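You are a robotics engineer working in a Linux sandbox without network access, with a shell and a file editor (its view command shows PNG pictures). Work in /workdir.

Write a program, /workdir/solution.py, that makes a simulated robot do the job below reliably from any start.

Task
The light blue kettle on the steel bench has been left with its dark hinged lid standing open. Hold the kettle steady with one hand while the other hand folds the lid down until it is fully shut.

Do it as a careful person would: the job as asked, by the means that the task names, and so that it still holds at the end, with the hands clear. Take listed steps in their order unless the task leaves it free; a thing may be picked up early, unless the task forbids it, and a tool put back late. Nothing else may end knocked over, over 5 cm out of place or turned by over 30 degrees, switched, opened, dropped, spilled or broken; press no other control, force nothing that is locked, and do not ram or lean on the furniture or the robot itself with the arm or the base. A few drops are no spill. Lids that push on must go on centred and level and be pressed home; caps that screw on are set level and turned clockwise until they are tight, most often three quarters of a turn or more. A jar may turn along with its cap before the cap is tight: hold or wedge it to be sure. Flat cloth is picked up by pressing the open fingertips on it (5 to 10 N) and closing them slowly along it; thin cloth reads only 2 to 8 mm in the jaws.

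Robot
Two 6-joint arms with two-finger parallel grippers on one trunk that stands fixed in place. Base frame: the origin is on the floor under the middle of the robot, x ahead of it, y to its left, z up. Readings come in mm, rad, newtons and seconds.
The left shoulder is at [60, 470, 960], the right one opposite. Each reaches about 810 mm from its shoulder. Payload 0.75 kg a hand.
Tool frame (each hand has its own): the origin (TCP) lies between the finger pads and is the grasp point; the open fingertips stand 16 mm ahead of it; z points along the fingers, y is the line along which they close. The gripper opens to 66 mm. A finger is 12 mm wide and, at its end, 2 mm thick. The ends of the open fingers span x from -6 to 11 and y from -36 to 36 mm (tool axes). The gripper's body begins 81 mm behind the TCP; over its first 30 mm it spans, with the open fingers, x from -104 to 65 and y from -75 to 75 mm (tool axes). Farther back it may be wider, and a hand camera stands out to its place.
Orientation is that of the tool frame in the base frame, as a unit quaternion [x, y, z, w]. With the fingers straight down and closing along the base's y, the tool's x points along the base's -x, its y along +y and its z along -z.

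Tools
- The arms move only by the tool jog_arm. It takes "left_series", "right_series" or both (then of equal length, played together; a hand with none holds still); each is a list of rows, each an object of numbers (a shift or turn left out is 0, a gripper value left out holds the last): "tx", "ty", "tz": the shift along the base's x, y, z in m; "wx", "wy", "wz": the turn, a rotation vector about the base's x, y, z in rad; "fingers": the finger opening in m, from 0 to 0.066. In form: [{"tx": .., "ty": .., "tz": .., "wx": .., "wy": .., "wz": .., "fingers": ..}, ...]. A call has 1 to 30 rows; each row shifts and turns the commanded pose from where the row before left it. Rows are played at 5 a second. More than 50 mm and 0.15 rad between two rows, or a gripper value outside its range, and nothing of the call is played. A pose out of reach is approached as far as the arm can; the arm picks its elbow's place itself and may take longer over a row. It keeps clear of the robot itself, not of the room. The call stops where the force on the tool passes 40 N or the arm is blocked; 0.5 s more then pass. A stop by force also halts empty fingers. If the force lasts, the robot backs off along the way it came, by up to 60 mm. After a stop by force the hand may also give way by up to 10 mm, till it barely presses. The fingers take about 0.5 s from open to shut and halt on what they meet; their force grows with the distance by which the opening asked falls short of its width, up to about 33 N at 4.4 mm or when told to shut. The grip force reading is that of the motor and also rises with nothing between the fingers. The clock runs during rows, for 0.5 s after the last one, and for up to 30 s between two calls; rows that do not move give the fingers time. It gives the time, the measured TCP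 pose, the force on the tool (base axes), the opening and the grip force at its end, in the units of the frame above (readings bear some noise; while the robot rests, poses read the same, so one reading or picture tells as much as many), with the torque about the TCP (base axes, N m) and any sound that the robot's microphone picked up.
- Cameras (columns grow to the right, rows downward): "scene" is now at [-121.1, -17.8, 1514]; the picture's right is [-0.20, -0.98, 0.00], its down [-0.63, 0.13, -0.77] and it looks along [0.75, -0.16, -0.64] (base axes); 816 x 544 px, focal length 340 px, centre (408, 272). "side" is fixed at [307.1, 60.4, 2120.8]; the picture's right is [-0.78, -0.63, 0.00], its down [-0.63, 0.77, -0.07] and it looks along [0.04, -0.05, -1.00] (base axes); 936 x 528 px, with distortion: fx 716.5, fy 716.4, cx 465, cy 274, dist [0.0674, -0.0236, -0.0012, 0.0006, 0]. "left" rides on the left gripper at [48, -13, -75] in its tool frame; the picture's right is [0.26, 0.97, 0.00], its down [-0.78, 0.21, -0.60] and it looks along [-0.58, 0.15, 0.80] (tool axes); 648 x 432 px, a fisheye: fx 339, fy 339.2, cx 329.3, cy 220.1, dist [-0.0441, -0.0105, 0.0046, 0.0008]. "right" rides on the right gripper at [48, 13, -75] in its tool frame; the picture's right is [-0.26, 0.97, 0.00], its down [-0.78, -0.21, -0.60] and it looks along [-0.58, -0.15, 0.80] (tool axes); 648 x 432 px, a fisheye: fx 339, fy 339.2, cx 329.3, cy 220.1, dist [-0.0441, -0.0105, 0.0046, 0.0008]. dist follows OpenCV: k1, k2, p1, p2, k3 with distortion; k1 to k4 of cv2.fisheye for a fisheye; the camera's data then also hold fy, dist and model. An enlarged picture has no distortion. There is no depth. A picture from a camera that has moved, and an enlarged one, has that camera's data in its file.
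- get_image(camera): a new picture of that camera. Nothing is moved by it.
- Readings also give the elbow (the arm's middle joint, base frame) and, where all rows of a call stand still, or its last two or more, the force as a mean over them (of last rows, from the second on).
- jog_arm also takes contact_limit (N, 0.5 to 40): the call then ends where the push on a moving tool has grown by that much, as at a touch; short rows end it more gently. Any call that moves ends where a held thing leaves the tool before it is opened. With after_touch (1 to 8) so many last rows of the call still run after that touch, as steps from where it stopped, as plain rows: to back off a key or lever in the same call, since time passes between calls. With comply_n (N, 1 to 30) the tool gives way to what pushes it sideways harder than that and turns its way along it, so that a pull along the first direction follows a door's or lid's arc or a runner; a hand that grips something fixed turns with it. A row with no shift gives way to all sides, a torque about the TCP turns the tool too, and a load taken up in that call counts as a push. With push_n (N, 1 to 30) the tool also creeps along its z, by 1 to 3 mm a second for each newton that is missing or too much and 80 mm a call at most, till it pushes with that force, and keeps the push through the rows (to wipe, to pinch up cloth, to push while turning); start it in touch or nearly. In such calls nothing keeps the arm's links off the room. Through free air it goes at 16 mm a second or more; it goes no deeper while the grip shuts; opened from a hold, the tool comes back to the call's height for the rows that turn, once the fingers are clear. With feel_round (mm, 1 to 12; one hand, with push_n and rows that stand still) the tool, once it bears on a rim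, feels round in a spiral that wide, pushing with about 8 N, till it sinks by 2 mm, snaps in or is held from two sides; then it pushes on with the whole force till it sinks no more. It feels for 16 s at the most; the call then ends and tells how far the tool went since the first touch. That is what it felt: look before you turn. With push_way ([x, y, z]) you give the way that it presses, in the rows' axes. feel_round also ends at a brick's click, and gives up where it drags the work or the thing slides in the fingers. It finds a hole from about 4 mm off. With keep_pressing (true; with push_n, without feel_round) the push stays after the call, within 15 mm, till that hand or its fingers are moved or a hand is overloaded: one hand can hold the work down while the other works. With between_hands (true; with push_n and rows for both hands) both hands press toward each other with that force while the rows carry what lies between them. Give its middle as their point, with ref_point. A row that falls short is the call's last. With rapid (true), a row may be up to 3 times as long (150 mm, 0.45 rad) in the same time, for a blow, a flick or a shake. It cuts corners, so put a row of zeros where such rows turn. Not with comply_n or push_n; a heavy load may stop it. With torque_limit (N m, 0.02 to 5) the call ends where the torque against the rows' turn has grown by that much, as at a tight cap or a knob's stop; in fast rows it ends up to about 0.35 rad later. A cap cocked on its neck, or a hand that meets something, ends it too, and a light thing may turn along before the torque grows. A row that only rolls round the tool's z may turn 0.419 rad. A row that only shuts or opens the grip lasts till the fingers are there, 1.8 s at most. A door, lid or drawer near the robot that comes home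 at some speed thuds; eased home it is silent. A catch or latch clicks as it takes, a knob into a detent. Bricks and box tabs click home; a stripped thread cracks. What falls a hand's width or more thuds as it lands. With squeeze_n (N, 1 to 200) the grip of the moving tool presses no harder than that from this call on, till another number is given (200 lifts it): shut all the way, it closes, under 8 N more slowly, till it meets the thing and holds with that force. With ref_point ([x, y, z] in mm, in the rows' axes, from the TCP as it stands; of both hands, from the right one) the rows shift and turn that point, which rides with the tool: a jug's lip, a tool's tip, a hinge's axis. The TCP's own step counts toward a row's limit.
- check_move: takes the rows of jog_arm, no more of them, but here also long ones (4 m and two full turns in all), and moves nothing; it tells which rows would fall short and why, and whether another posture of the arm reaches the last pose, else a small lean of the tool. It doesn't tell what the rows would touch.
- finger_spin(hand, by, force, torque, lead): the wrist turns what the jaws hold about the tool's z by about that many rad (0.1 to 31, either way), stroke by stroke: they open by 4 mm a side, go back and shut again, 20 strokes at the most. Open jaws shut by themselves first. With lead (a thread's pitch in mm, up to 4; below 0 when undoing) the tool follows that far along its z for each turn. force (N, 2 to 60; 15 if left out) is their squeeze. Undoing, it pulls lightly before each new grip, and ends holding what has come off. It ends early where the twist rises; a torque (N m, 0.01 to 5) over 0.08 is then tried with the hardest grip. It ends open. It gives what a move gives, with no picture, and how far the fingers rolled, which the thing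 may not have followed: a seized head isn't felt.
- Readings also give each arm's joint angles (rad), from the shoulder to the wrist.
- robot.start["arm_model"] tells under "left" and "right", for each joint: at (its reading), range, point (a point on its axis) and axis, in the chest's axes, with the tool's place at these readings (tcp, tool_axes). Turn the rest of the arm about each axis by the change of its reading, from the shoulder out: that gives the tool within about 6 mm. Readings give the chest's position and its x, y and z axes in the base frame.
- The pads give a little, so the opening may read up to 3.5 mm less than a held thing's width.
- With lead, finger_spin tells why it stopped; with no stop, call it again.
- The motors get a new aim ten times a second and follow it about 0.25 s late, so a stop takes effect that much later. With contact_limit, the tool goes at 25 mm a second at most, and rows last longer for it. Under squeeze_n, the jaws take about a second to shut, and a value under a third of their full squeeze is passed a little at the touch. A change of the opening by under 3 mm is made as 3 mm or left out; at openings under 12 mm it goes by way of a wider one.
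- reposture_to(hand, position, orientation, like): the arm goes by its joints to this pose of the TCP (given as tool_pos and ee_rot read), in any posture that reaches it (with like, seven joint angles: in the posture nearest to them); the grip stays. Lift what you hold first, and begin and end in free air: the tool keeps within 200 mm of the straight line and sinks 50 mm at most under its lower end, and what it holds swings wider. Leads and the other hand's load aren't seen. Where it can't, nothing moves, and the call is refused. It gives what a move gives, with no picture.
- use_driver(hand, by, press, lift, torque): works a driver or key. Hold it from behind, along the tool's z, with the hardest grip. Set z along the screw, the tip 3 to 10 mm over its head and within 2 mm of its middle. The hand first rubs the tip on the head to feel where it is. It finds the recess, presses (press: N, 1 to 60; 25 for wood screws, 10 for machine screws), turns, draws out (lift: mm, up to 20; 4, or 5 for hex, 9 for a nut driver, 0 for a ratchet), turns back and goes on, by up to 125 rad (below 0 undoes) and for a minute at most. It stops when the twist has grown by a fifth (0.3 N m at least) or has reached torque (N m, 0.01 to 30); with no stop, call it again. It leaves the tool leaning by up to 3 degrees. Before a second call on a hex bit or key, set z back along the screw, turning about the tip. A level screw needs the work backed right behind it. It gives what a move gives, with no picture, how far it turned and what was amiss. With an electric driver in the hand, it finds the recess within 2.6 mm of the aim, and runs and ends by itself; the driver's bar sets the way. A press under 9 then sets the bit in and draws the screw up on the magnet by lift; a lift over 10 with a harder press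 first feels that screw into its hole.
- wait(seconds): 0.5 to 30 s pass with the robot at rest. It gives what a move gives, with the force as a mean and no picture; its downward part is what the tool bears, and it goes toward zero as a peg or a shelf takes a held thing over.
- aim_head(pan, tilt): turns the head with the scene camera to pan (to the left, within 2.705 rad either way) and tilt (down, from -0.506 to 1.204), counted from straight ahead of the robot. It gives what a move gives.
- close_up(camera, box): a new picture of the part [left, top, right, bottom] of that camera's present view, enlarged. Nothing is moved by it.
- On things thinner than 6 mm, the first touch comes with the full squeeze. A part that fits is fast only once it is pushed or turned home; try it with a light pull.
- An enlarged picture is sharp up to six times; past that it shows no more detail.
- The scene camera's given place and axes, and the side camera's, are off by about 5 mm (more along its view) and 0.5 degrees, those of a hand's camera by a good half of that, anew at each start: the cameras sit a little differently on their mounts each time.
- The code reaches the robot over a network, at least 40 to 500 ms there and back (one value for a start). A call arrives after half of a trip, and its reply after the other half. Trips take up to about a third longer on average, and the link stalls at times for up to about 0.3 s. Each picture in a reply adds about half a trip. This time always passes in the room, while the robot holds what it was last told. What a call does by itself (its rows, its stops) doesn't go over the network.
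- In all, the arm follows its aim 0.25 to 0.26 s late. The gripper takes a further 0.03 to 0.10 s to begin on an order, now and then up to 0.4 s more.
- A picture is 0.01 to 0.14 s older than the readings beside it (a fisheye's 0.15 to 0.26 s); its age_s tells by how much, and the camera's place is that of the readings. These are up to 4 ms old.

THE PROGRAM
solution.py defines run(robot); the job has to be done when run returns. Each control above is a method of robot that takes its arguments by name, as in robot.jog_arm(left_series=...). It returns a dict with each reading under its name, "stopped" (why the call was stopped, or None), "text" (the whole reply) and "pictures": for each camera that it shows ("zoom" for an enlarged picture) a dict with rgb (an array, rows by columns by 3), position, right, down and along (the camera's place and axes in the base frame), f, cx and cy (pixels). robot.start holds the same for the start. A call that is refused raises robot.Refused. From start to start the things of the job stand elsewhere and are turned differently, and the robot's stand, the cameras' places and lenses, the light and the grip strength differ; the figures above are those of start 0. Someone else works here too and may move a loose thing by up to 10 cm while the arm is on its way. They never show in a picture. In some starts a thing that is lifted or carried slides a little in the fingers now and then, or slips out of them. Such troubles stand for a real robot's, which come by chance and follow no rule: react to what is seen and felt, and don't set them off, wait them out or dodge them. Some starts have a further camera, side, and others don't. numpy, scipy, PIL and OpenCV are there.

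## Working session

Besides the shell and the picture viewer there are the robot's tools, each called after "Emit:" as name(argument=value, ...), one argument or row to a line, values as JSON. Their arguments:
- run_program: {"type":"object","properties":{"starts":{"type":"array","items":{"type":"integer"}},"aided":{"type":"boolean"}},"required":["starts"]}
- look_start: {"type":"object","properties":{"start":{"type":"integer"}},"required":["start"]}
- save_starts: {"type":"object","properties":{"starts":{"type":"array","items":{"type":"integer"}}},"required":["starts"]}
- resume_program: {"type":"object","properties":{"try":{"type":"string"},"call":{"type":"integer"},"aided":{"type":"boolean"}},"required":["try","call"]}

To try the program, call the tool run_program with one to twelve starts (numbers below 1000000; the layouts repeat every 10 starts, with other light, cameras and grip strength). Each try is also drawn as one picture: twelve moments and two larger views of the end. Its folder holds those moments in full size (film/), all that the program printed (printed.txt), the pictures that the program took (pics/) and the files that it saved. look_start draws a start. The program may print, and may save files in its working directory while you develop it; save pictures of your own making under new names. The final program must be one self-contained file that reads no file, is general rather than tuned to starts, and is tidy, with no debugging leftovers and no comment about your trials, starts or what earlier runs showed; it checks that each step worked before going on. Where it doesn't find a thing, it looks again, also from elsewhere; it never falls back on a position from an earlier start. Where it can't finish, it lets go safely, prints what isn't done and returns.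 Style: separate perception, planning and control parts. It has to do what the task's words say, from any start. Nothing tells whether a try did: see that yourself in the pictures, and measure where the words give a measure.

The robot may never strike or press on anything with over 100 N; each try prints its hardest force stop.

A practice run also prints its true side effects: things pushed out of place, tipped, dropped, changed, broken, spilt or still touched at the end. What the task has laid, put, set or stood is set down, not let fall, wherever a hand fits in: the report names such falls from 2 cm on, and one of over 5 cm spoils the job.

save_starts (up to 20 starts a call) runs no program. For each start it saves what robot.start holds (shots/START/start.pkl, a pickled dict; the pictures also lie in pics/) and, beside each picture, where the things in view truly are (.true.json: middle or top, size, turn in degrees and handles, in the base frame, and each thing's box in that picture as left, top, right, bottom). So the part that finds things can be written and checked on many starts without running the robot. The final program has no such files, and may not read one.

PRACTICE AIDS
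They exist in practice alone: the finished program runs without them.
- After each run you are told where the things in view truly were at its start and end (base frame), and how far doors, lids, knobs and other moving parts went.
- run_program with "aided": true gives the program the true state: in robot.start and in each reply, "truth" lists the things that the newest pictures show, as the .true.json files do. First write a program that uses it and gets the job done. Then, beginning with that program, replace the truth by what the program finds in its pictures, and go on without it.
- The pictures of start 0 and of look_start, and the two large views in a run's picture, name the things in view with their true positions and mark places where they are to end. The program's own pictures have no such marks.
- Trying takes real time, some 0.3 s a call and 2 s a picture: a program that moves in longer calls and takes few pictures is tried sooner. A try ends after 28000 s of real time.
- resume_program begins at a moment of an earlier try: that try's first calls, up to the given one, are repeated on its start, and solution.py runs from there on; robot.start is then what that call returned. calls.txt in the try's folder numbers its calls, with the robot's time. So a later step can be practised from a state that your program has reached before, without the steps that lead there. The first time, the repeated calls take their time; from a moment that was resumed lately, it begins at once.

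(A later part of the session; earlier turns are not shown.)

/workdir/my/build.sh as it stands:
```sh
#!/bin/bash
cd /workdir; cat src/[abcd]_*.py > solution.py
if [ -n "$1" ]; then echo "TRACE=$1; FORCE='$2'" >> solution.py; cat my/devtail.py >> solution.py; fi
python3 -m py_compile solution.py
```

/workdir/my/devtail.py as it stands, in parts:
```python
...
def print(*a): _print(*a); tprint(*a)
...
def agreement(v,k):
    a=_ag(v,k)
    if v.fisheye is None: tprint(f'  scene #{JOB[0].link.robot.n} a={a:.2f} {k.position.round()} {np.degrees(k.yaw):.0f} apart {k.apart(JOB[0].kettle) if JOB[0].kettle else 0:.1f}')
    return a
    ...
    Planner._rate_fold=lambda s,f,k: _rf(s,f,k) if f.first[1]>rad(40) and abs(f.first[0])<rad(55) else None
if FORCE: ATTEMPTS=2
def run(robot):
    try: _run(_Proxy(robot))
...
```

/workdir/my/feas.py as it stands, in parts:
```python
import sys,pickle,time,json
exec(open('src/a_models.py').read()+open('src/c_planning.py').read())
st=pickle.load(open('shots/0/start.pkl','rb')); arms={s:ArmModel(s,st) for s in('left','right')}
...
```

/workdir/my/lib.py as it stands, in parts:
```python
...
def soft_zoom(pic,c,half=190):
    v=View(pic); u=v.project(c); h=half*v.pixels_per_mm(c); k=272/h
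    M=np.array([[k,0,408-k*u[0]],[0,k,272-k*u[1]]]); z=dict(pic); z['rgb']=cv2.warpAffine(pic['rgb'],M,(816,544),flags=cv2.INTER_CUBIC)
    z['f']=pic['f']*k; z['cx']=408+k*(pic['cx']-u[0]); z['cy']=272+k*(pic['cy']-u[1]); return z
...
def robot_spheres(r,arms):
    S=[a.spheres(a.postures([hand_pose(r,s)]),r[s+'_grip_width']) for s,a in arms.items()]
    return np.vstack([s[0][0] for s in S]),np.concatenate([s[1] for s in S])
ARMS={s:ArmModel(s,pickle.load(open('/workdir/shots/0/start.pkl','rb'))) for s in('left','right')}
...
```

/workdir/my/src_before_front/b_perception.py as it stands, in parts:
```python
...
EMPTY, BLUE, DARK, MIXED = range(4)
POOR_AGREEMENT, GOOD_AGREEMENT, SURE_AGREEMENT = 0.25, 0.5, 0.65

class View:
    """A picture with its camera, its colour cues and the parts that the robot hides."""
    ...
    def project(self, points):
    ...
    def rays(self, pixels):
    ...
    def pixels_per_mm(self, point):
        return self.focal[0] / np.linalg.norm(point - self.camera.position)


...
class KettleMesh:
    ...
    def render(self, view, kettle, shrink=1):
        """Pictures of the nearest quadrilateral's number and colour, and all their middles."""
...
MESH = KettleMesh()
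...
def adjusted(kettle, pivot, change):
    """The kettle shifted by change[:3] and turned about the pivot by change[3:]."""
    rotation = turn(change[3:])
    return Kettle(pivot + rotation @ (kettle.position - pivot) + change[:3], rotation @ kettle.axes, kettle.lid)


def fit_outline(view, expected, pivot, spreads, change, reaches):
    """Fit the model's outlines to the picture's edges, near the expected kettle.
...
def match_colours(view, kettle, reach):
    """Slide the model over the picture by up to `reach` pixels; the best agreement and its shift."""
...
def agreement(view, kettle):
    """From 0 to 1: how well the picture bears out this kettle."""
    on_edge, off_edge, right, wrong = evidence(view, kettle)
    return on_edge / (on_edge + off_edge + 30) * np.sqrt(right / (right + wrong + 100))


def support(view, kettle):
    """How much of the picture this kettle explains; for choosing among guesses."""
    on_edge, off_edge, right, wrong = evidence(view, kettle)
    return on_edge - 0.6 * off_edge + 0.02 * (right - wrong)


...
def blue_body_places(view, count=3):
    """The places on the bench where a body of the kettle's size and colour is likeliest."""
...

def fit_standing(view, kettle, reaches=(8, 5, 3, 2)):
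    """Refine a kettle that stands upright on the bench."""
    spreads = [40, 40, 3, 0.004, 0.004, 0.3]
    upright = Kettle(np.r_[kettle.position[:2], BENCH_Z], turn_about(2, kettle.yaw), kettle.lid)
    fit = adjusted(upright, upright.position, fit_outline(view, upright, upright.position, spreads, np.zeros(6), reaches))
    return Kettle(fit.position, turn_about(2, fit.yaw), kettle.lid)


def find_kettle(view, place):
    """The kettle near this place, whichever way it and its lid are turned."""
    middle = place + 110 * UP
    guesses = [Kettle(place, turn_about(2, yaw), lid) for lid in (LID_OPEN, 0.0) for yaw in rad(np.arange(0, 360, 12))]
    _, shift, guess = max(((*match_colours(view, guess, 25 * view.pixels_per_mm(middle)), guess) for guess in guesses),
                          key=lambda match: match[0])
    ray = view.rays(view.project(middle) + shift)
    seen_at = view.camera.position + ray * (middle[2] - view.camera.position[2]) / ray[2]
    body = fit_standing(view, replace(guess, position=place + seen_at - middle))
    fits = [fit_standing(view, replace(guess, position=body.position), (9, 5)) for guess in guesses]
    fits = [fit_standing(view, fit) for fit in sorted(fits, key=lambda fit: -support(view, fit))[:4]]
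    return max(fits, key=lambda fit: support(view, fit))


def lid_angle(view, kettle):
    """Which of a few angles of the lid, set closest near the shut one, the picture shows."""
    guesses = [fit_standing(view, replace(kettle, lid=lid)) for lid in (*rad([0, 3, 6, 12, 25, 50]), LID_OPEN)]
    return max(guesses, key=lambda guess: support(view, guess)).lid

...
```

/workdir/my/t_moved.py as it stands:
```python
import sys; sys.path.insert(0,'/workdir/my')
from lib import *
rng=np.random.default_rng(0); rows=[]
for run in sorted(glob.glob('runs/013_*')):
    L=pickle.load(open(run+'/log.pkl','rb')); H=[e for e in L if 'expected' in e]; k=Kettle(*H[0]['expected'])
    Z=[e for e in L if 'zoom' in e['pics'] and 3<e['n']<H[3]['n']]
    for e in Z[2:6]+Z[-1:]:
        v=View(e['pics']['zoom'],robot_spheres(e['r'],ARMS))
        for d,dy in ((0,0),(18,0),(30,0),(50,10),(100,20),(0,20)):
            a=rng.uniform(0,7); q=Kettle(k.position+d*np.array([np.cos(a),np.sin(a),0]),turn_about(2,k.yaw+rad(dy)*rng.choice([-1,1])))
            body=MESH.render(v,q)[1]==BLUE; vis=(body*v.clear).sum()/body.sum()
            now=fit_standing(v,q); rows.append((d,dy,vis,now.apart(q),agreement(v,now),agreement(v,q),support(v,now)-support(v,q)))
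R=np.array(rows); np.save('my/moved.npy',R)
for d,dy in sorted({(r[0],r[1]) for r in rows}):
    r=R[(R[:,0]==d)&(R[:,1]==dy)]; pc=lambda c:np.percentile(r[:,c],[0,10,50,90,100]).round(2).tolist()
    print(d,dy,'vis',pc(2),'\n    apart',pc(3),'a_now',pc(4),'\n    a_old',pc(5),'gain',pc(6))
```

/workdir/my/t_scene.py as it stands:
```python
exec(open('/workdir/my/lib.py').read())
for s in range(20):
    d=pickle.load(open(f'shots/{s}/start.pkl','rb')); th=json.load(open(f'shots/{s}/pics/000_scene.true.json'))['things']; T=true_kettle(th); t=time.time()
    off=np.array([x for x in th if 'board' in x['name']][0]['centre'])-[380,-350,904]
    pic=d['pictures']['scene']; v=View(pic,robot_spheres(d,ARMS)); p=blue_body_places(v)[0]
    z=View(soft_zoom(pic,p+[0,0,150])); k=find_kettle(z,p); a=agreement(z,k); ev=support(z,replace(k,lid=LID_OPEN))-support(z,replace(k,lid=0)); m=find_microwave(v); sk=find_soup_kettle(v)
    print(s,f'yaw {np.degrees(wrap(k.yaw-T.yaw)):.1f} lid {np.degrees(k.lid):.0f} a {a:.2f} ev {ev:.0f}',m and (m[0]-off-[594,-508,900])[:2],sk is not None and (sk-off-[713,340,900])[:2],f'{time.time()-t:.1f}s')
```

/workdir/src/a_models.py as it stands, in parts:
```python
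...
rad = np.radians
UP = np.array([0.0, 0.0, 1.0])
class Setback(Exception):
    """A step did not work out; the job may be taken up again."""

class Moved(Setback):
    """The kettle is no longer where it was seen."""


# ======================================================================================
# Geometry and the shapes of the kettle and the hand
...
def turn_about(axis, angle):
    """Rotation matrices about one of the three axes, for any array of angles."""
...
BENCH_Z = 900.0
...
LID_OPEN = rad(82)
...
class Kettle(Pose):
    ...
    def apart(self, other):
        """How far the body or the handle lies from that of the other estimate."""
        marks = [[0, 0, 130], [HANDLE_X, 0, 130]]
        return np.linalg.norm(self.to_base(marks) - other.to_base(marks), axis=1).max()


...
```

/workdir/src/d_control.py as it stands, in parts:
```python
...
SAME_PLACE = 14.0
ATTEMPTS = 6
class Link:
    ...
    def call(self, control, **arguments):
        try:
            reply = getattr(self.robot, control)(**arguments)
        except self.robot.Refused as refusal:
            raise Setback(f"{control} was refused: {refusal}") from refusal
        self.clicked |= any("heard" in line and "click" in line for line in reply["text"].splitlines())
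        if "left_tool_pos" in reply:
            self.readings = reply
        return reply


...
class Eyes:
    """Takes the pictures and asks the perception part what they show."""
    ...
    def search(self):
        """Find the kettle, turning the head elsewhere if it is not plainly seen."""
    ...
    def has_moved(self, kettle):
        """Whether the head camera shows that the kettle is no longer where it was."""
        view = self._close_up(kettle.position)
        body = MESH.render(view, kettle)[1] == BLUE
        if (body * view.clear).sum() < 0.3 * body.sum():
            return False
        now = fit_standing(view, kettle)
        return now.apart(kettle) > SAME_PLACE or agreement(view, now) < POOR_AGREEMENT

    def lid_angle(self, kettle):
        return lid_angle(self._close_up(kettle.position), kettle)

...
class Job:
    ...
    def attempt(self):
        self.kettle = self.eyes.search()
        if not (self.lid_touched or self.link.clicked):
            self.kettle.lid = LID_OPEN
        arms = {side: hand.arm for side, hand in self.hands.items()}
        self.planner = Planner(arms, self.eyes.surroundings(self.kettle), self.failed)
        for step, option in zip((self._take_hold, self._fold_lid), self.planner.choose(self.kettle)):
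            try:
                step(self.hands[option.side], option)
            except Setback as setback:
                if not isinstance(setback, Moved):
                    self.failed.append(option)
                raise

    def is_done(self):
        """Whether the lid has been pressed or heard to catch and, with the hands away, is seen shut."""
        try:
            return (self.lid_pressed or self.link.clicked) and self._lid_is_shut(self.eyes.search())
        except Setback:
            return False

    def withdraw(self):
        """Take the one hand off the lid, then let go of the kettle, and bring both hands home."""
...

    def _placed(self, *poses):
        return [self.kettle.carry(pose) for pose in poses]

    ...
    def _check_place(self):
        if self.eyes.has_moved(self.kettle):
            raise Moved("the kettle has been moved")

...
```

```bash
cd /workdir; export OMP_NUM_THREADS=1; python3 - <<'EOF'
p='src/b_perception.py'; s=open(p).read()
s=s.replace("np.sqrt(right / (right + wrong + 100))","np.sqrt((right + 80) / (right + wrong + 160))")
s=s.replace('''def fit_standing(view, kettle, reaches=(8, 5, 3, 2)):
    """Refine a kettle that stands upright on the bench."""
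    spreads = [40, 40, 3, 0.004, 0.004, 0.3]
    upright = Kettle(np.r_[kettle.position[:2], BENCH_Z], turn_about(2, kettle.yaw), kettle.lid)
    fit = adjusted(upright, upright.position, fit_outline(view, upright, upright.position, spreads, np.zeros(6), reaches))
    return Kettle(fit.position, turn_about(2, fit.yaw), kettle.lid)
''','''def fit_standing(view, kettle, reaches=(8, 5, 3, 2)):
    """Refine a kettle that stands upright."""
    change = fit_outline(view, kettle, kettle.position, [40, 40, 3, 0.004, 0.004, 0.3], np.zeros(6), reaches)
    return Kettle(kettle.position + change[:3], turn_about(2, kettle.yaw + change[5]), kettle.lid)
''')
a=s.index("def find_kettle"); b=s.index("def lid_angle")
s=s[:a]+'''def find_kettle(view, place):
    """The kettle near this place on the bench, whichever way it and its lid are turned."""
    def on_bench(kettle, position):
        return replace(kettle, position=np.r_[position[:2], BENCH_Z])

    middle = place + 110 * UP
    guesses = [Kettle(place, turn_about(2, yaw), lid) for lid in (LID_OPEN, 0.0) for yaw in rad(np.arange(0, 360, 12))]
    _, shift, guess = max(((*match_colours(view, guess, 25 * view.pixels_per_mm(middle)), guess) for guess in guesses),
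                          key=lambda match: match[0])
    ray = view.rays(view.project(middle) + shift)
    seen_at = view.camera.position + ray * (middle[2] - view.camera.position[2]) / ray[2]
    body = fit_standing(view, on_bench(guess, seen_at))
    fits = [fit_standing(view, on_bench(guess, body.position), (9, 5)) for guess in guesses]
    fits = sorted(fits, key=lambda fit: -support(view, fit))[:4]
    return max((fit_standing(view, on_bench(fit, fit.position)) for fit in fits), key=lambda fit: support(view, fit))


'''+s[b:]
open(p,'w').write(s)
p='src/a_models.py'; s=open(p).read()
s=s.replace('''

class Moved(Setback):
    """The kettle is no longer where it was seen."""
''','')
open(p,'w').write(s)
p='src/d_control.py'; s=open(p).read()
s=s.replace('''            except Setback as setback:
                if not isinstance(setback, Moved):
                    self.failed.append(option)
                raise
''','''            except Setback:
                self.failed.append(option)
                raise
''')
s=s.replace('raise Moved(','raise Setback(')
s=s.replace('''        self.kettle = self.eyes.search()
        if not (self.lid_touched or self.link.clicked):
            self.kettle.lid = LID_OPEN
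''','''        self._locate()
''')
s=s.replace('''                    self.kettle = self.eyes.search()
''','''                    self._locate()
''')
s=s.replace('''    def _placed(self, *poses):''','''    def _locate(self):
        """Look for the kettle; what failed while it stood elsewhere may be tried again."""
        before, self.kettle = self.kettle, self.eyes.search()
        if before is not None and before.apart(self.kettle) > 2 * SAME_PLACE:
            self.failed = []
        if not (self.lid_touched or self.link.clicked):
            self.kettle.lid = LID_OPEN

    def _placed(self, *poses):''')
open(p,'w').write(s)
EOF
python3 my/t_moved.py | head -4; cat my/t_false.py; cat my/t_hand.py
```

```text
0 0 vis [0.1, 0.45, 1.0, 1.0, 1.0] 
    apart [0.47, 0.64, 1.65, 3.56, 5.0] a_now [0.6, 0.72, 0.84, 0.87, 0.9] 
    a_old [0.44, 0.59, 0.8, 0.85, 0.89] gain [-19.26, -6.64, 22.11, 281.92, 483.85]
0 20 vis [0.09, 0.42, 1.0, 1.0, 1.0] 
import sys; sys.path.insert(0,'/workdir/my')
from lib import *
np.set_printoptions(precision=1,suppress=True)
x,D=pickle.load(open('my/bundle.pkl','rb')); B={d[4]:Kettle(*d[:3]) for d in D}
rng=np.random.default_rng(0); rows=[]
for run in sorted(glob.glob('runs/008_*')):
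    for e in pickle.load(open(run+'/log.pkl','rb')):
        key=run[9:]+' %d'%e['n']
        if 'error' not in e or key not in B: continue
        name,pic=next(iter(e['pics'].items())); v=View(pic,robot_spheres(e['r'],ARMS)); tcp=hand_pose(e['r'],name).position; k=B[key]
        ev=evidence(v,k); a=agreement(v,k)
        if a<0.7: print('true',key,np.round(ev),round(a,2))
        if rng.random()<0.5:
            ang=rng.uniform(0,6.3); d=rng.uniform(55,100); kk=adjusted(k,k.position,np.r_[d*np.cos(ang),d*np.sin(ang),0,0,0,rng.normal()*.15])
            c,af=fit_from_hand(v,kk,tcp,np.zeros(6)); kf=adjusted(kk,tcp,c); miss=kf.apart(k)
            print('   moved',key,round(d),'miss',round(miss),np.round(evidence(v,kf)),round(af,2),flush=True)
import sys; sys.path.insert(0,'/workdir/my')
from lib import *
np.set_printoptions(precision=1,suppress=True)
for run in sys.argv[1:]:
    known={}; out=[]
    for e in pickle.load(open(run+'/log.pkl','rb')):
        if 'error' not in e: continue
        name,pic=next(iter(e['pics'].items())); v=View(pic,robot_spheres(e['r'],ARMS)); t=time.time()
        first=not e['known'].any()
        err,a=fit_from_hand(v,Kettle(*e['expected']),hand_pose(e['r'],name).position,np.zeros(6) if first else known[name]); known[name]=err
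        out.append(('\n  '+name[0] if first else '')+f" #{e['n']} {err[:3].round().astype(int)} a{a:.2f} {time.time()-t:.0f}s".replace('  ',' '))
    print(run[5:],''.join(out),flush=True)
```

```bash
cd /workdir; export OMP_NUM_THREADS=1; sed -i 's/p=blue_body_places(v)\[0\]/p=blue_body_places(v)[0]; n=len(blue_body_places(v))/; s/print(s,f.yaw/print(s,n,(k.position-T.position).round(),f'"'"'yaw/' my/t_scene.py; python3 my/t_scene.py
```

```text
0 2 [-1. 10.  5.] yaw 0.9 lid 82 a 0.76 ev 291 [ 2. 10.] [ 3. 22.] 6.7s
1 2 [ 1. -5. 10.] yaw -0.4 lid 82 a 0.71 ev 150 [ 32. -20.] [23. 10.] 6.4s
2 3 [-16.   0.  -0.] yaw 0.2 lid 82 a 0.84 ev 190 [-22.   4.] [-33.  -2.] 6.1s
3 2 [-2. 10.  4.] yaw 0.4 lid 82 a 0.81 ev 247 [2. 4.] [-1. 18.] 6.7s
4 2 [ 1. -3.  4.] yaw 0.8 lid 82 a 0.67 ev 111 [  8. -14.] [3. 6.] 6.1s
5 2 [-9.  8. -2.] yaw 0.3 lid 82 a 0.84 ev 266 [-16.  20.] [-29.   6.] 5.8s
6 2 [10.  2.  4.] yaw 0.0 lid 82 a 0.77 ev 179 [18.  4.] [13. 16.] 5.9s
7 3 [-4.  2. -5.] yaw -0.2 lid 82 a 0.73 ev 179 [-12.  10.] [-23.  -2.] 5.7s
8 2 [-9.  6.  5.] yaw 0.6 lid 82 a 0.77 ev 182 [-4.  4.] [-9. 18.] 5.6s
9 2 [9. 5. 0.] yaw -0.1 lid 82 a 0.74 ev 127 [2. 8.] [-1.  8.] 5.4s
10 2 [-0. -5.  7.] yaw -0.5 lid 82 a 0.79 ev 333 [ 14. -14.] [15.  6.] 5.6s
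11 3 [-9.  8.  4.] yaw -0.3 lid 82 a 0.71 ev 248 [-16.  10.] [-17.  10.] 5.7s
12 3 [ 4. -0.  3.] yaw -0.4 lid 82 a 0.84 ev 207 [ 8. -2.] [-5.  6.] 5.4s
13 2 [-4.  2.  3.] yaw -0.1 lid 82 a 0.79 ev 272 [-4. 10.] [-1.  6.] 4.9s
14 2 [-7.  3. -1.] yaw 0.2 lid 82 a 0.71 ev 147 [-16.  10.] [-1.  2.] 5.2s
15 2 [-2. 13.  3.] yaw 1.0 lid 82 a 0.81 ev 252 [ 8. 20.] [-13.  18.] 5.7s
16 2 [-12.  -1.  -0.] yaw 0.5 lid 82 a 0.80 ev 160 [-18.  -2.] [-23.  -4.] 6.0s
17 2 [ 8. -5.  1.] yaw 0.2 lid 82 a 0.83 ev 350 [ 18. -14.] [5. 2.] 6.0s
18 2 [-13.   0.   0.] yaw 0.3 lid 82 a 0.84 ev 234 [-16.   4.] [-29.   2.] 5.7s
19 2 [-5. -4.  3.] yaw -0.6 lid 82 a 0.83 ev 218 [-4. -4.] [-1.  4.] 5.8s
```

```bash
cd /workdir; export OMP_NUM_THREADS=1; python3 - <<'EOF'
import sys; sys.path.insert(0,'/workdir/my')
from lib import *
out=[]
for s in range(0,20,2):
    d=pickle.load(open(f'shots/{s}/start.pkl','rb')); pic=d['pictures']['scene']; v=View(pic,robot_spheres(d,ARMS))
    for p in blue_body_places(v)[1:]:
        z=View(soft_zoom(pic,p+[0,0,150])); k=find_kettle(z,p); out.append((s,k.position[:2].round().tolist(),round(agreement(z,k),2)))
print(out)
EOF
timeout 500 python3 my/t_false.py > my/false.txt; grep true my/false.txt; grep moved my/false.txt | awk '{ if ($6>10) print $NF}' | sort -n | tr '\n' ' '; echo; grep moved my/false.txt | awk '{ if ($6<=10) print $NF}' | sort -n | tr '\n' ' '
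```

```text
[(0, [313.0, 301.0], np.float64(0.1)), (2, [323.0, 317.0], np.float64(0.13)), (2, [486.0, -73.0], np.float64(0.12)), (4, [493.0, 320.0], np.float64(0.14)), (6, [420.0, 331.0], np.float64(0.04)), (8, [345.0, 257.0], np.float64(0.06)), (10, [362.0, 322.0], np.float64(0.18)), (12, [314.0, 288.0], np.float64(0.11)), (12, [518.0, 46.0], np.float64(0.1)), (14, [464.0, 318.0], np.float64(0.07)), (16, [385.0, 317.0], np.float64(0.07)), (18, [336.0, 239.0], np.float64(0.04))]
true start12 36 [341. 144. 918. 191.] 0.59
true start12 40 [300. 160. 639. 139.] 0.54
true start17 31 [ 461.  100. 8600. 3572.] 0.65
true start17 34 [ 257.   83. 4628. 2334.] 0.56
true start17 37 [217.  58. 477. 887.] 0.43
0.13 0.13 0.16 0.19 0.19 0.19 0.2 0.24 0.3 0.31 0.34 0.35 0.35 0.5 0.51 0.65 
0.47 0.75 0.77 0.78 0.82 0.82 0.84 0.85 0.85 0.86 0.87 0.89 0.89 0.9 
```

```bash
cd /workdir; python3 - <<'EOF'
p='src/b_perception.py'; s=open(p).read()
s=s.replace("= 0.25, 0.5, 0.65","= 0.3, 0.5, 0.65")
open(p,'w').write(s)
p='src/d_control.py'; s=open(p).read()
s=s.replace('''        body = MESH.render(view, kettle)[1] == BLUE
        if (body * view.clear).sum() < 0.3 * body.sum():
            return False
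''','''        covered = MESH.render(view, kettle)[1] != EMPTY
        if view.clear[covered].sum() < 0.2 * covered.sum():
            return False
''')
open(p,'w').write(s)
p='my/devtail.py'; s=open(p).read()
s=s.replace("if FORCE: ATTEMPTS=2\n","""if FORCE and 'moved' not in FORCE: ATTEMPTS=2
if 'moved' in FORCE:
    _S=dict(first=True,checks=0,looks=0)
    _search=Eyes.search; _hm=Eyes.has_moved; _he=Eyes.hand_error
    def _se(s):
        k=_search(s)
        if not _S['first']: return k
        _S['first']=False
        y=np.degrees(k.yaw)%360
        d,dy,_S['checks'],_S['looks']=((0,90),10,4,0) if abs(y-180)<5 else ((0,60),0,5,1) if abs(y-164)<3 else ((0,25),0,5,1) if abs(y-230)<3 else ((40,0),-15,5,0) if abs(y-91)<5 else ((10,-45),0,6,2)
        print('FAKE',d,dy,_S)
        return Kettle(k.position+k.axes@[d[0],d[1],0],turn_about(2,k.yaw+rad(dy)),k.lid)
    def _m(s,k):
        _S['checks']-=1
        return False if _S['checks']>=0 else _hm(s,k)
    def _h(s,hand,k):
        _S['looks']-=1
        if _S['looks']<0: _S['checks']=0
        return (np.zeros(6),0.9) if _S['looks']>=0 else _he(s,hand,k)
    Eyes.search=_se; Eyes.has_moved=_m; Eyes.hand_error=_h
""")
open(p,'w').write(s)
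EOF
my/build.sh 1 moved
```

```text
(no output)
```

Emit:
run_program(
  starts=[2,8,3,0,6],
  aided=true,
)

```text
start 2: the program ran to its end; ended at 155 s after 78 calls; force stops 0; side effects: none; picture: runs/014_start2/film.png
truly, at the start (base frame, mm): kettle middle [466.0, -15.0, 998.0], turned -180.0 degrees; kettle lid middle [444.0, -16.0, 1156.0], turned to 82.0 degrees (shut 0.0, open 82.0); soup jug middle [350.0, 569.0, 963.0], turned -150.0 degrees; baking potato middle [381.0, -356.0, 928.0], turned -70.0 degrees; blue soup bowl middle [318.0, 300.0, 931.0], turned -90.0 degrees; small vegetable board middle [380.0, -350.0, 904.0], turned -90.0 degrees; microwave power dial middle [590.0, -453.0, 1094.0], turned to 180.0 degrees (shut 0.0, open 180.0); microwave timer dial middle [590.0, -453.0, 997.0], turned to 0.0 degrees (shut 0.0, open 300.0); soup kettle heat dial middle [538.0, 340.0, 952.0], turned to 210.0 degrees (shut 210.0, open 0.0); induction hob back right knob middle [305.0, 775.0, 965.0], turned to 0.0 degrees (shut 0.0, open 170.0); microwave door middle [618.0, -224.0, 1041.0], turned to 0.0 degrees (shut 0.0, open 100.0); soup kettle lid middle [713.0, 340.0, 1225.0], turned -90.0 degrees
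truly, at the end (base frame, mm): kettle middle [466.0, -15.0, 998.0], turned 180.0 degrees; kettle lid middle [494.0, -16.0, 1099.0], turned to -0.0 degrees (shut 0.0, open 82.0); soup jug middle [350.0, 569.0, 963.0], turned -150.0 degrees; baking potato middle [381.0, -356.0, 928.0], turned -70.0 degrees; blue soup bowl middle [318.0, 300.0, 931.0], turned -90.0 degrees; microwave power dial middle [590.0, -453.0, 1094.0], turned to 180.0 degrees (shut 0.0, open 180.0); small vegetable board middle [380.0, -350.0, 904.0], turned -90.0 degrees; microwave timer dial middle [590.0, -453.0, 997.0], turned to 0.0 degrees (shut 0.0, open 300.0); soup kettle heat dial middle [538.0, 340.0, 952.0], turned to 210.0 degrees (shut 210.0, open 0.0); induction hob back right knob middle [305.0, 775.0, 965.0], turned to 0.0 degrees (shut 0.0, open 170.0); soup kettle lid middle [713.0, 340.0, 1225.0], turned -90.0 degrees; microwave door middle [618.0, -224.0, 1041.0], turned to 0.0 degrees (shut 0.0, open 100.0)
truly, parts that move: kettle lid turns from 0 (shut) to 82 (open) degrees: 82 at the start, -0 to 82 on the way, -0 at the end; microwave power dial turns from 0 (shut) to 180 (open) degrees: 180 at the start, 180 to 180 on the way, 180 at the end; microwave timer dial turns from 0 (shut) to 300 (open) degrees: 0 at the start, 0 to 0 on the way, 0 at the end; soup kettle heat dial turns from 210 (shut) to 0 (open) degrees: 210 at the start, 210 to 210 on the way, 210 at the end; induction hob back right knob turns from 0 (shut) to 170 (open) degrees: 0 at the start, 0 to 0 on the way, 0 at the end; microwave door turns from 0 (shut) to 100 (open) degrees: 0 at the start, 0 to 0 on the way, 0 at the end; kettle switch turns from 0 (shut) to 14 (open) degrees: 0 at the start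, 0 to 0 on the way, 0 at the end; microwave turntable turns from 0 (shut) to 90 (open) degrees: 0 at the start, 0 to 0 on the way, 0 at the end
FAKE (0, 90) 10 {'first': False, 'checks': 4, 'looks': 0}
Setback: the kettle has been moved.
  #56 jog_arm ['heard: click'] None
Done: the lid is shut and the hands are clear.

start 8: the program ran to its end; ended at 152 s after 85 calls; force stops 0; side effects: none; picture: runs/014_start8/film.png
truly, at the start (base frame, mm): kettle middle [460.0, -61.0, 998.0], turned 164.0 degrees; kettle lid middle [439.0, -56.0, 1156.0], turned to 82.0 degrees (shut 0.0, open 82.0); soup jug middle [350.0, 569.0, 963.0], turned -150.0 degrees; baking potato middle [381.0, -356.0, 928.0], turned -70.0 degrees; small vegetable board middle [380.0, -350.0, 904.0], turned -90.0 degrees; microwave power dial middle [590.0, -453.0, 1094.0], turned to 180.0 degrees (shut 0.0, open 180.0); blue soup bowl middle [380.0, 261.0, 931.0], turned -90.0 degrees; microwave timer dial middle [590.0, -453.0, 997.0], turned to 0.0 degrees (shut 0.0, open 300.0); soup kettle heat dial middle [538.0, 340.0, 952.0], turned to 210.0 degrees (shut 210.0, open 0.0); induction hob back right knob middle [305.0, 775.0, 965.0], turned to 0.0 degrees (shut 0.0, open 170.0); microwave door middle [618.0, -224.0, 1041.0], turned to 0.0 degrees (shut 0.0, open 100.0); soup kettle lid middle [713.0, 340.0, 1225.0], turned -90.0 degrees
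truly, at the end (base frame, mm): kettle middle [460.0, -62.0, 998.0], turned 164.0 degrees; kettle lid middle [487.0, -70.0, 1099.0], turned to -0.0 degrees (shut 0.0, open 82.0); soup jug middle [350.0, 569.0, 963.0], turned -150.0 degrees; baking potato middle [381.0, -356.0, 928.0], turned -70.0 degrees; microwave power dial middle [590.0, -453.0, 1094.0], turned to 180.0 degrees (shut 0.0, open 180.0); small vegetable board middle [380.0, -350.0, 904.0], turned -90.0 degrees; blue soup bowl middle [380.0, 261.0, 931.0], turned -90.0 degrees; microwave timer dial middle [590.0, -453.0, 997.0], turned to 0.0 degrees (shut 0.0, open 300.0); soup kettle heat dial middle [538.0, 340.0, 952.0], turned to 210.0 degrees (shut 210.0, open 0.0); microwave door middle [618.0, -224.0, 1041.0], turned to 0.0 degrees (shut 0.0, open 100.0); soup kettle lid middle [713.0, 340.0, 1225.0], turned -90.0 degrees
truly, parts that move: kettle lid turns from 0 (shut) to 82 (open) degrees: 82 at the start, -0 to 82 on the way, -0 at the end; microwave power dial turns from 0 (shut) to 180 (open) degrees: 180 at the start, 180 to 180 on the way, 180 at the end; microwave timer dial turns from 0 (shut) to 300 (open) degrees: 0 at the start, 0 to 0 on the way, 0 at the end; soup kettle heat dial turns from 210 (shut) to 0 (open) degrees: 210 at the start, 210 to 210 on the way, 210 at the end; induction hob back right knob turns from 0 (shut) to 170 (open) degrees: 0 at the start, 0 to 0 on the way, 0 at the end; microwave door turns from 0 (shut) to 100 (open) degrees: 0 at the start, 0 to 0 on the way, 0 at the end; kettle switch turns from 0 (shut) to 14 (open) degrees: 0 at the start, 0 to 0 on the way, 0 at the end; microwave turntable turns from 0 (shut) to 90 (open) degrees: 0 at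 the start, 0 to 0 on the way, 0 at the end
FAKE (0, 60) 0 {'first': False, 'checks': 5, 'looks': 1}
Setback: the left hand's camera has lost the kettle.
  #64 jog_arm ['heard: click'] None
Done: the lid is shut and the hands are clear.

start 3: the program ran to its end; ended at 163 s after 90 calls; force stops 0; side effects: none; picture: runs/014_start3/film.png
truly, at the start (base frame, mm): kettle middle [389.0, -25.0, 998.0], turned -130.0 degrees; kettle lid middle [375.0, -42.0, 1156.0], turned to 82.0 degrees (shut 0.0, open 82.0); soup jug middle [350.0, 569.0, 963.0], turned -150.0 degrees; baking potato middle [381.0, -356.0, 928.0], turned -70.0 degrees; small vegetable board middle [380.0, -350.0, 904.0], turned -90.0 degrees; microwave power dial middle [590.0, -453.0, 1094.0], turned to 180.0 degrees (shut 0.0, open 180.0); blue soup bowl middle [448.0, 300.0, 931.0], turned -90.0 degrees; microwave timer dial middle [590.0, -453.0, 997.0], turned to 0.0 degrees (shut 0.0, open 300.0); soup kettle heat dial middle [538.0, 340.0, 952.0], turned to 210.0 degrees (shut 210.0, open 0.0); induction hob back right knob middle [305.0, 775.0, 965.0], turned to 0.0 degrees (shut 0.0, open 170.0); microwave door middle [618.0, -224.0, 1041.0], turned to 0.0 degrees (shut 0.0, open 100.0); soup kettle lid middle [713.0, 340.0, 1225.0], turned -90.0 degrees
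truly, at the end (base frame, mm): kettle middle [390.0, -25.0, 998.0], turned -129.0 degrees; kettle lid middle [408.0, -4.0, 1099.0], turned to -0.0 degrees (shut 0.0, open 82.0); soup jug middle [350.0, 569.0, 963.0], turned -150.0 degrees; baking potato middle [381.0, -356.0, 928.0], turned -70.0 degrees; small vegetable board middle [380.0, -350.0, 904.0], turned -90.0 degrees; microwave power dial middle [590.0, -453.0, 1094.0], turned to 180.0 degrees (shut 0.0, open 180.0); microwave timer dial middle [590.0, -453.0, 997.0], turned to 0.0 degrees (shut 0.0, open 300.0); blue soup bowl middle [448.0, 300.0, 931.0], turned -90.0 degrees; soup kettle heat dial middle [538.0, 340.0, 952.0], turned to 210.0 degrees (shut 210.0, open 0.0); induction hob back right knob middle [305.0, 775.0, 965.0], turned to 0.0 degrees (shut 0.0, open 170.0); microwave door middle [618.0, -224.0, 1041.0], turned to 0.0 degrees (shut 0.0, open 100.0); soup kettle lid middle [713.0, 340.0, 1225.0], turned -90.0 degrees
truly, parts that move: kettle lid turns from 0 (shut) to 82 (open) degrees: 82 at the start, -0 to 82 on the way, -0 at the end; microwave power dial turns from 0 (shut) to 180 (open) degrees: 180 at the start, 180 to 180 on the way, 180 at the end; microwave timer dial turns from 0 (shut) to 300 (open) degrees: 0 at the start, 0 to 0 on the way, 0 at the end; soup kettle heat dial turns from 210 (shut) to 0 (open) degrees: 210 at the start, 210 to 210 on the way, 210 at the end; induction hob back right knob turns from 0 (shut) to 170 (open) degrees: 0 at the start, 0 to 0 on the way, 0 at the end; microwave door turns from 0 (shut) to 100 (open) degrees: 0 at the start, 0 to 0 on the way, 0 at the end; kettle switch turns from 0 (shut) to 14 (open) degrees: 0 at the start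, 0 to 0 on the way, 0 at the end
FAKE (0, 25) 0 {'first': False, 'checks': 5, 'looks': 1}
Setback: the kettle has been moved.
  #70 jog_arm ['heard: click'] None
Done: the lid is shut and the hands are clear.

start 0: the program ran to its end; ended at 147 s after 78 calls; force stops 0; side effects: none; picture: runs/014_start0/film.png
truly, at the start (base frame, mm): kettle middle [446.0, 42.0, 998.0], turned 91.0 degrees; kettle lid middle [445.0, 64.0, 1156.0], turned to 82.0 degrees (shut 0.0, open 82.0); soup jug middle [350.0, 569.0, 963.0], turned -150.0 degrees; baking potato middle [381.0, -356.0, 928.0], turned -70.0 degrees; blue soup bowl middle [321.0, 300.0, 931.0], turned -90.0 degrees; small vegetable board middle [380.0, -350.0, 904.0], turned -90.0 degrees; microwave power dial middle [590.0, -453.0, 1094.0], turned to 180.0 degrees (shut 0.0, open 180.0); microwave timer dial middle [590.0, -453.0, 997.0], turned to 0.0 degrees (shut 0.0, open 300.0); soup kettle heat dial middle [538.0, 340.0, 952.0], turned to 210.0 degrees (shut 210.0, open 0.0); induction hob back right knob middle [305.0, 775.0, 965.0], turned to 0.0 degrees (shut 0.0, open 170.0); microwave door middle [618.0, -224.0, 1041.0], turned to 0.0 degrees (shut 0.0, open 100.0); soup kettle lid middle [713.0, 340.0, 1225.0], turned -90.0 degrees
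truly, at the end (base frame, mm): kettle middle [447.0, 42.0, 998.0], turned 91.0 degrees; kettle lid middle [447.0, 14.0, 1099.0], turned to -0.0 degrees (shut 0.0, open 82.0); soup jug middle [350.0, 569.0, 963.0], turned -150.0 degrees; blue soup bowl middle [321.0, 300.0, 931.0], turned -90.0 degrees; baking potato middle [381.0, -356.0, 928.0], turned -70.0 degrees; microwave power dial middle [590.0, -453.0, 1094.0], turned to 180.0 degrees (shut 0.0, open 180.0); small vegetable board middle [380.0, -350.0, 904.0], turned -90.0 degrees; soup kettle heat dial middle [538.0, 340.0, 952.0], turned to 210.0 degrees (shut 210.0, open 0.0); microwave timer dial middle [590.0, -453.0, 997.0], turned to 0.0 degrees (shut 0.0, open 300.0); induction hob back right knob middle [305.0, 775.0, 965.0], turned to 0.0 degrees (shut 0.0, open 170.0); microwave door middle [618.0, -224.0, 1041.0], turned to 0.0 degrees (shut 0.0, open 100.0); soup kettle lid middle [713.0, 340.0, 1225.0], turned -90.0 degrees
truly, parts that move: kettle lid turns from 0 (shut) to 82 (open) degrees: 82 at the start, -0 to 82 on the way, -0 at the end; microwave power dial turns from 0 (shut) to 180 (open) degrees: 180 at the start, 180 to 180 on the way, 180 at the end; microwave timer dial turns from 0 (shut) to 300 (open) degrees: 0 at the start, 0 to 0 on the way, 0 at the end; soup kettle heat dial turns from 210 (shut) to 0 (open) degrees: 210 at the start, 210 to 210 on the way, 210 at the end; induction hob back right knob turns from 0 (shut) to 170 (open) degrees: 0 at the start, 0 to 0 on the way, 0 at the end; microwave door turns from 0 (shut) to 100 (open) degrees: 0 at the start, 0 to 0 on the way, 0 at the end; kettle switch turns from 0 (shut) to 14 (open) degrees: 0 at the start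, 0 to 0 on the way, 0 at the end
FAKE (40, 0) -15 {'first': False, 'checks': 5, 'looks': 0}
Setback: the kettle has been moved.
  #59 jog_arm ['heard: click'] None
Done: the lid is shut and the hands are clear.

start 6: the program ran to its end; ended at 159 s after 78 calls; force stops 0; side effects: none; picture: runs/014_start6/film.png
truly, at the start (base frame, mm): kettle middle [506.0, 8.0, 998.0], turned 148.0 degrees; kettle lid middle [487.0, 19.0, 1156.0], turned to 82.0 degrees (shut 0.0, open 82.0); blue soup bowl middle [430.0, 337.0, 931.0], turned -90.0 degrees; soup jug middle [400.0, 719.0, 963.0], turned -150.0 degrees; soup kettle heat dial middle [588.0, 490.0, 952.0], turned to 210.0 degrees (shut 210.0, open 0.0); baking potato middle [431.0, -206.0, 928.0], turned -70.0 degrees; microwave power dial middle [640.0, -304.0, 1094.0], turned to 180.0 degrees (shut 0.0, open 180.0); small vegetable board middle [430.0, -200.0, 904.0], turned -90.0 degrees; microwave timer dial middle [640.0, -304.0, 997.0], turned to 0.0 degrees (shut 0.0, open 300.0)
truly, at the end (base frame, mm): kettle middle [520.0, -1.0, 998.0], turned 148.0 degrees; kettle lid middle [543.0, -16.0, 1099.0], turned to -0.0 degrees (shut 0.0, open 82.0); blue soup bowl middle [430.0, 337.0, 931.0], turned -90.0 degrees; soup jug middle [400.0, 719.0, 963.0], turned -150.0 degrees; soup kettle heat dial middle [588.0, 490.0, 952.0], turned to 210.0 degrees (shut 210.0, open 0.0); baking potato middle [431.0, -206.0, 928.0], turned -70.0 degrees; microwave power dial middle [640.0, -304.0, 1094.0], turned to 180.0 degrees (shut 0.0, open 180.0); small vegetable board middle [430.0, -200.0, 904.0], turned -90.0 degrees; microwave timer dial middle [640.0, -304.0, 997.0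], turned to 0.0 degrees (shut 0.0, open 300.0)
truly, parts that move: kettle lid turns from 0 (shut) to 82 (open) degrees: 82 at the start, -0 to 82 on the way, -0 at the end; soup kettle heat dial turns from 210 (shut) to 0 (open) degrees: 210 at the start, 210 to 210 on the way, 210 at the end; microwave power dial turns from 0 (shut) to 180 (open) degrees: 180 at the start, 180 to 180 on the way, 180 at the end; microwave timer dial turns from 0 (shut) to 300 (open) degrees: 0 at the start, 0 to 0 on the way, 0 at the end; kettle switch turns from 0 (shut) to 14 (open) degrees: 0 at the start, 0 to 0 on the way, 0 at the end; microwave door turns from 0 (shut) to 100 (open) degrees: 0 at the start, 0 to 0 on the way, 0 at the end; microwave turntable turns from 0 (shut) to 90 (open) degrees: 0 at the start, 0 to 0 on the way, 0 at the end
FAKE (10, -45) 0 {'first': False, 'checks': 6, 'looks': 2}
Setback: the left hand's camera has lost the kettle.
  #57 jog_arm ['heard: click'] None
Done: the lid is shut and the hands are clear.
```

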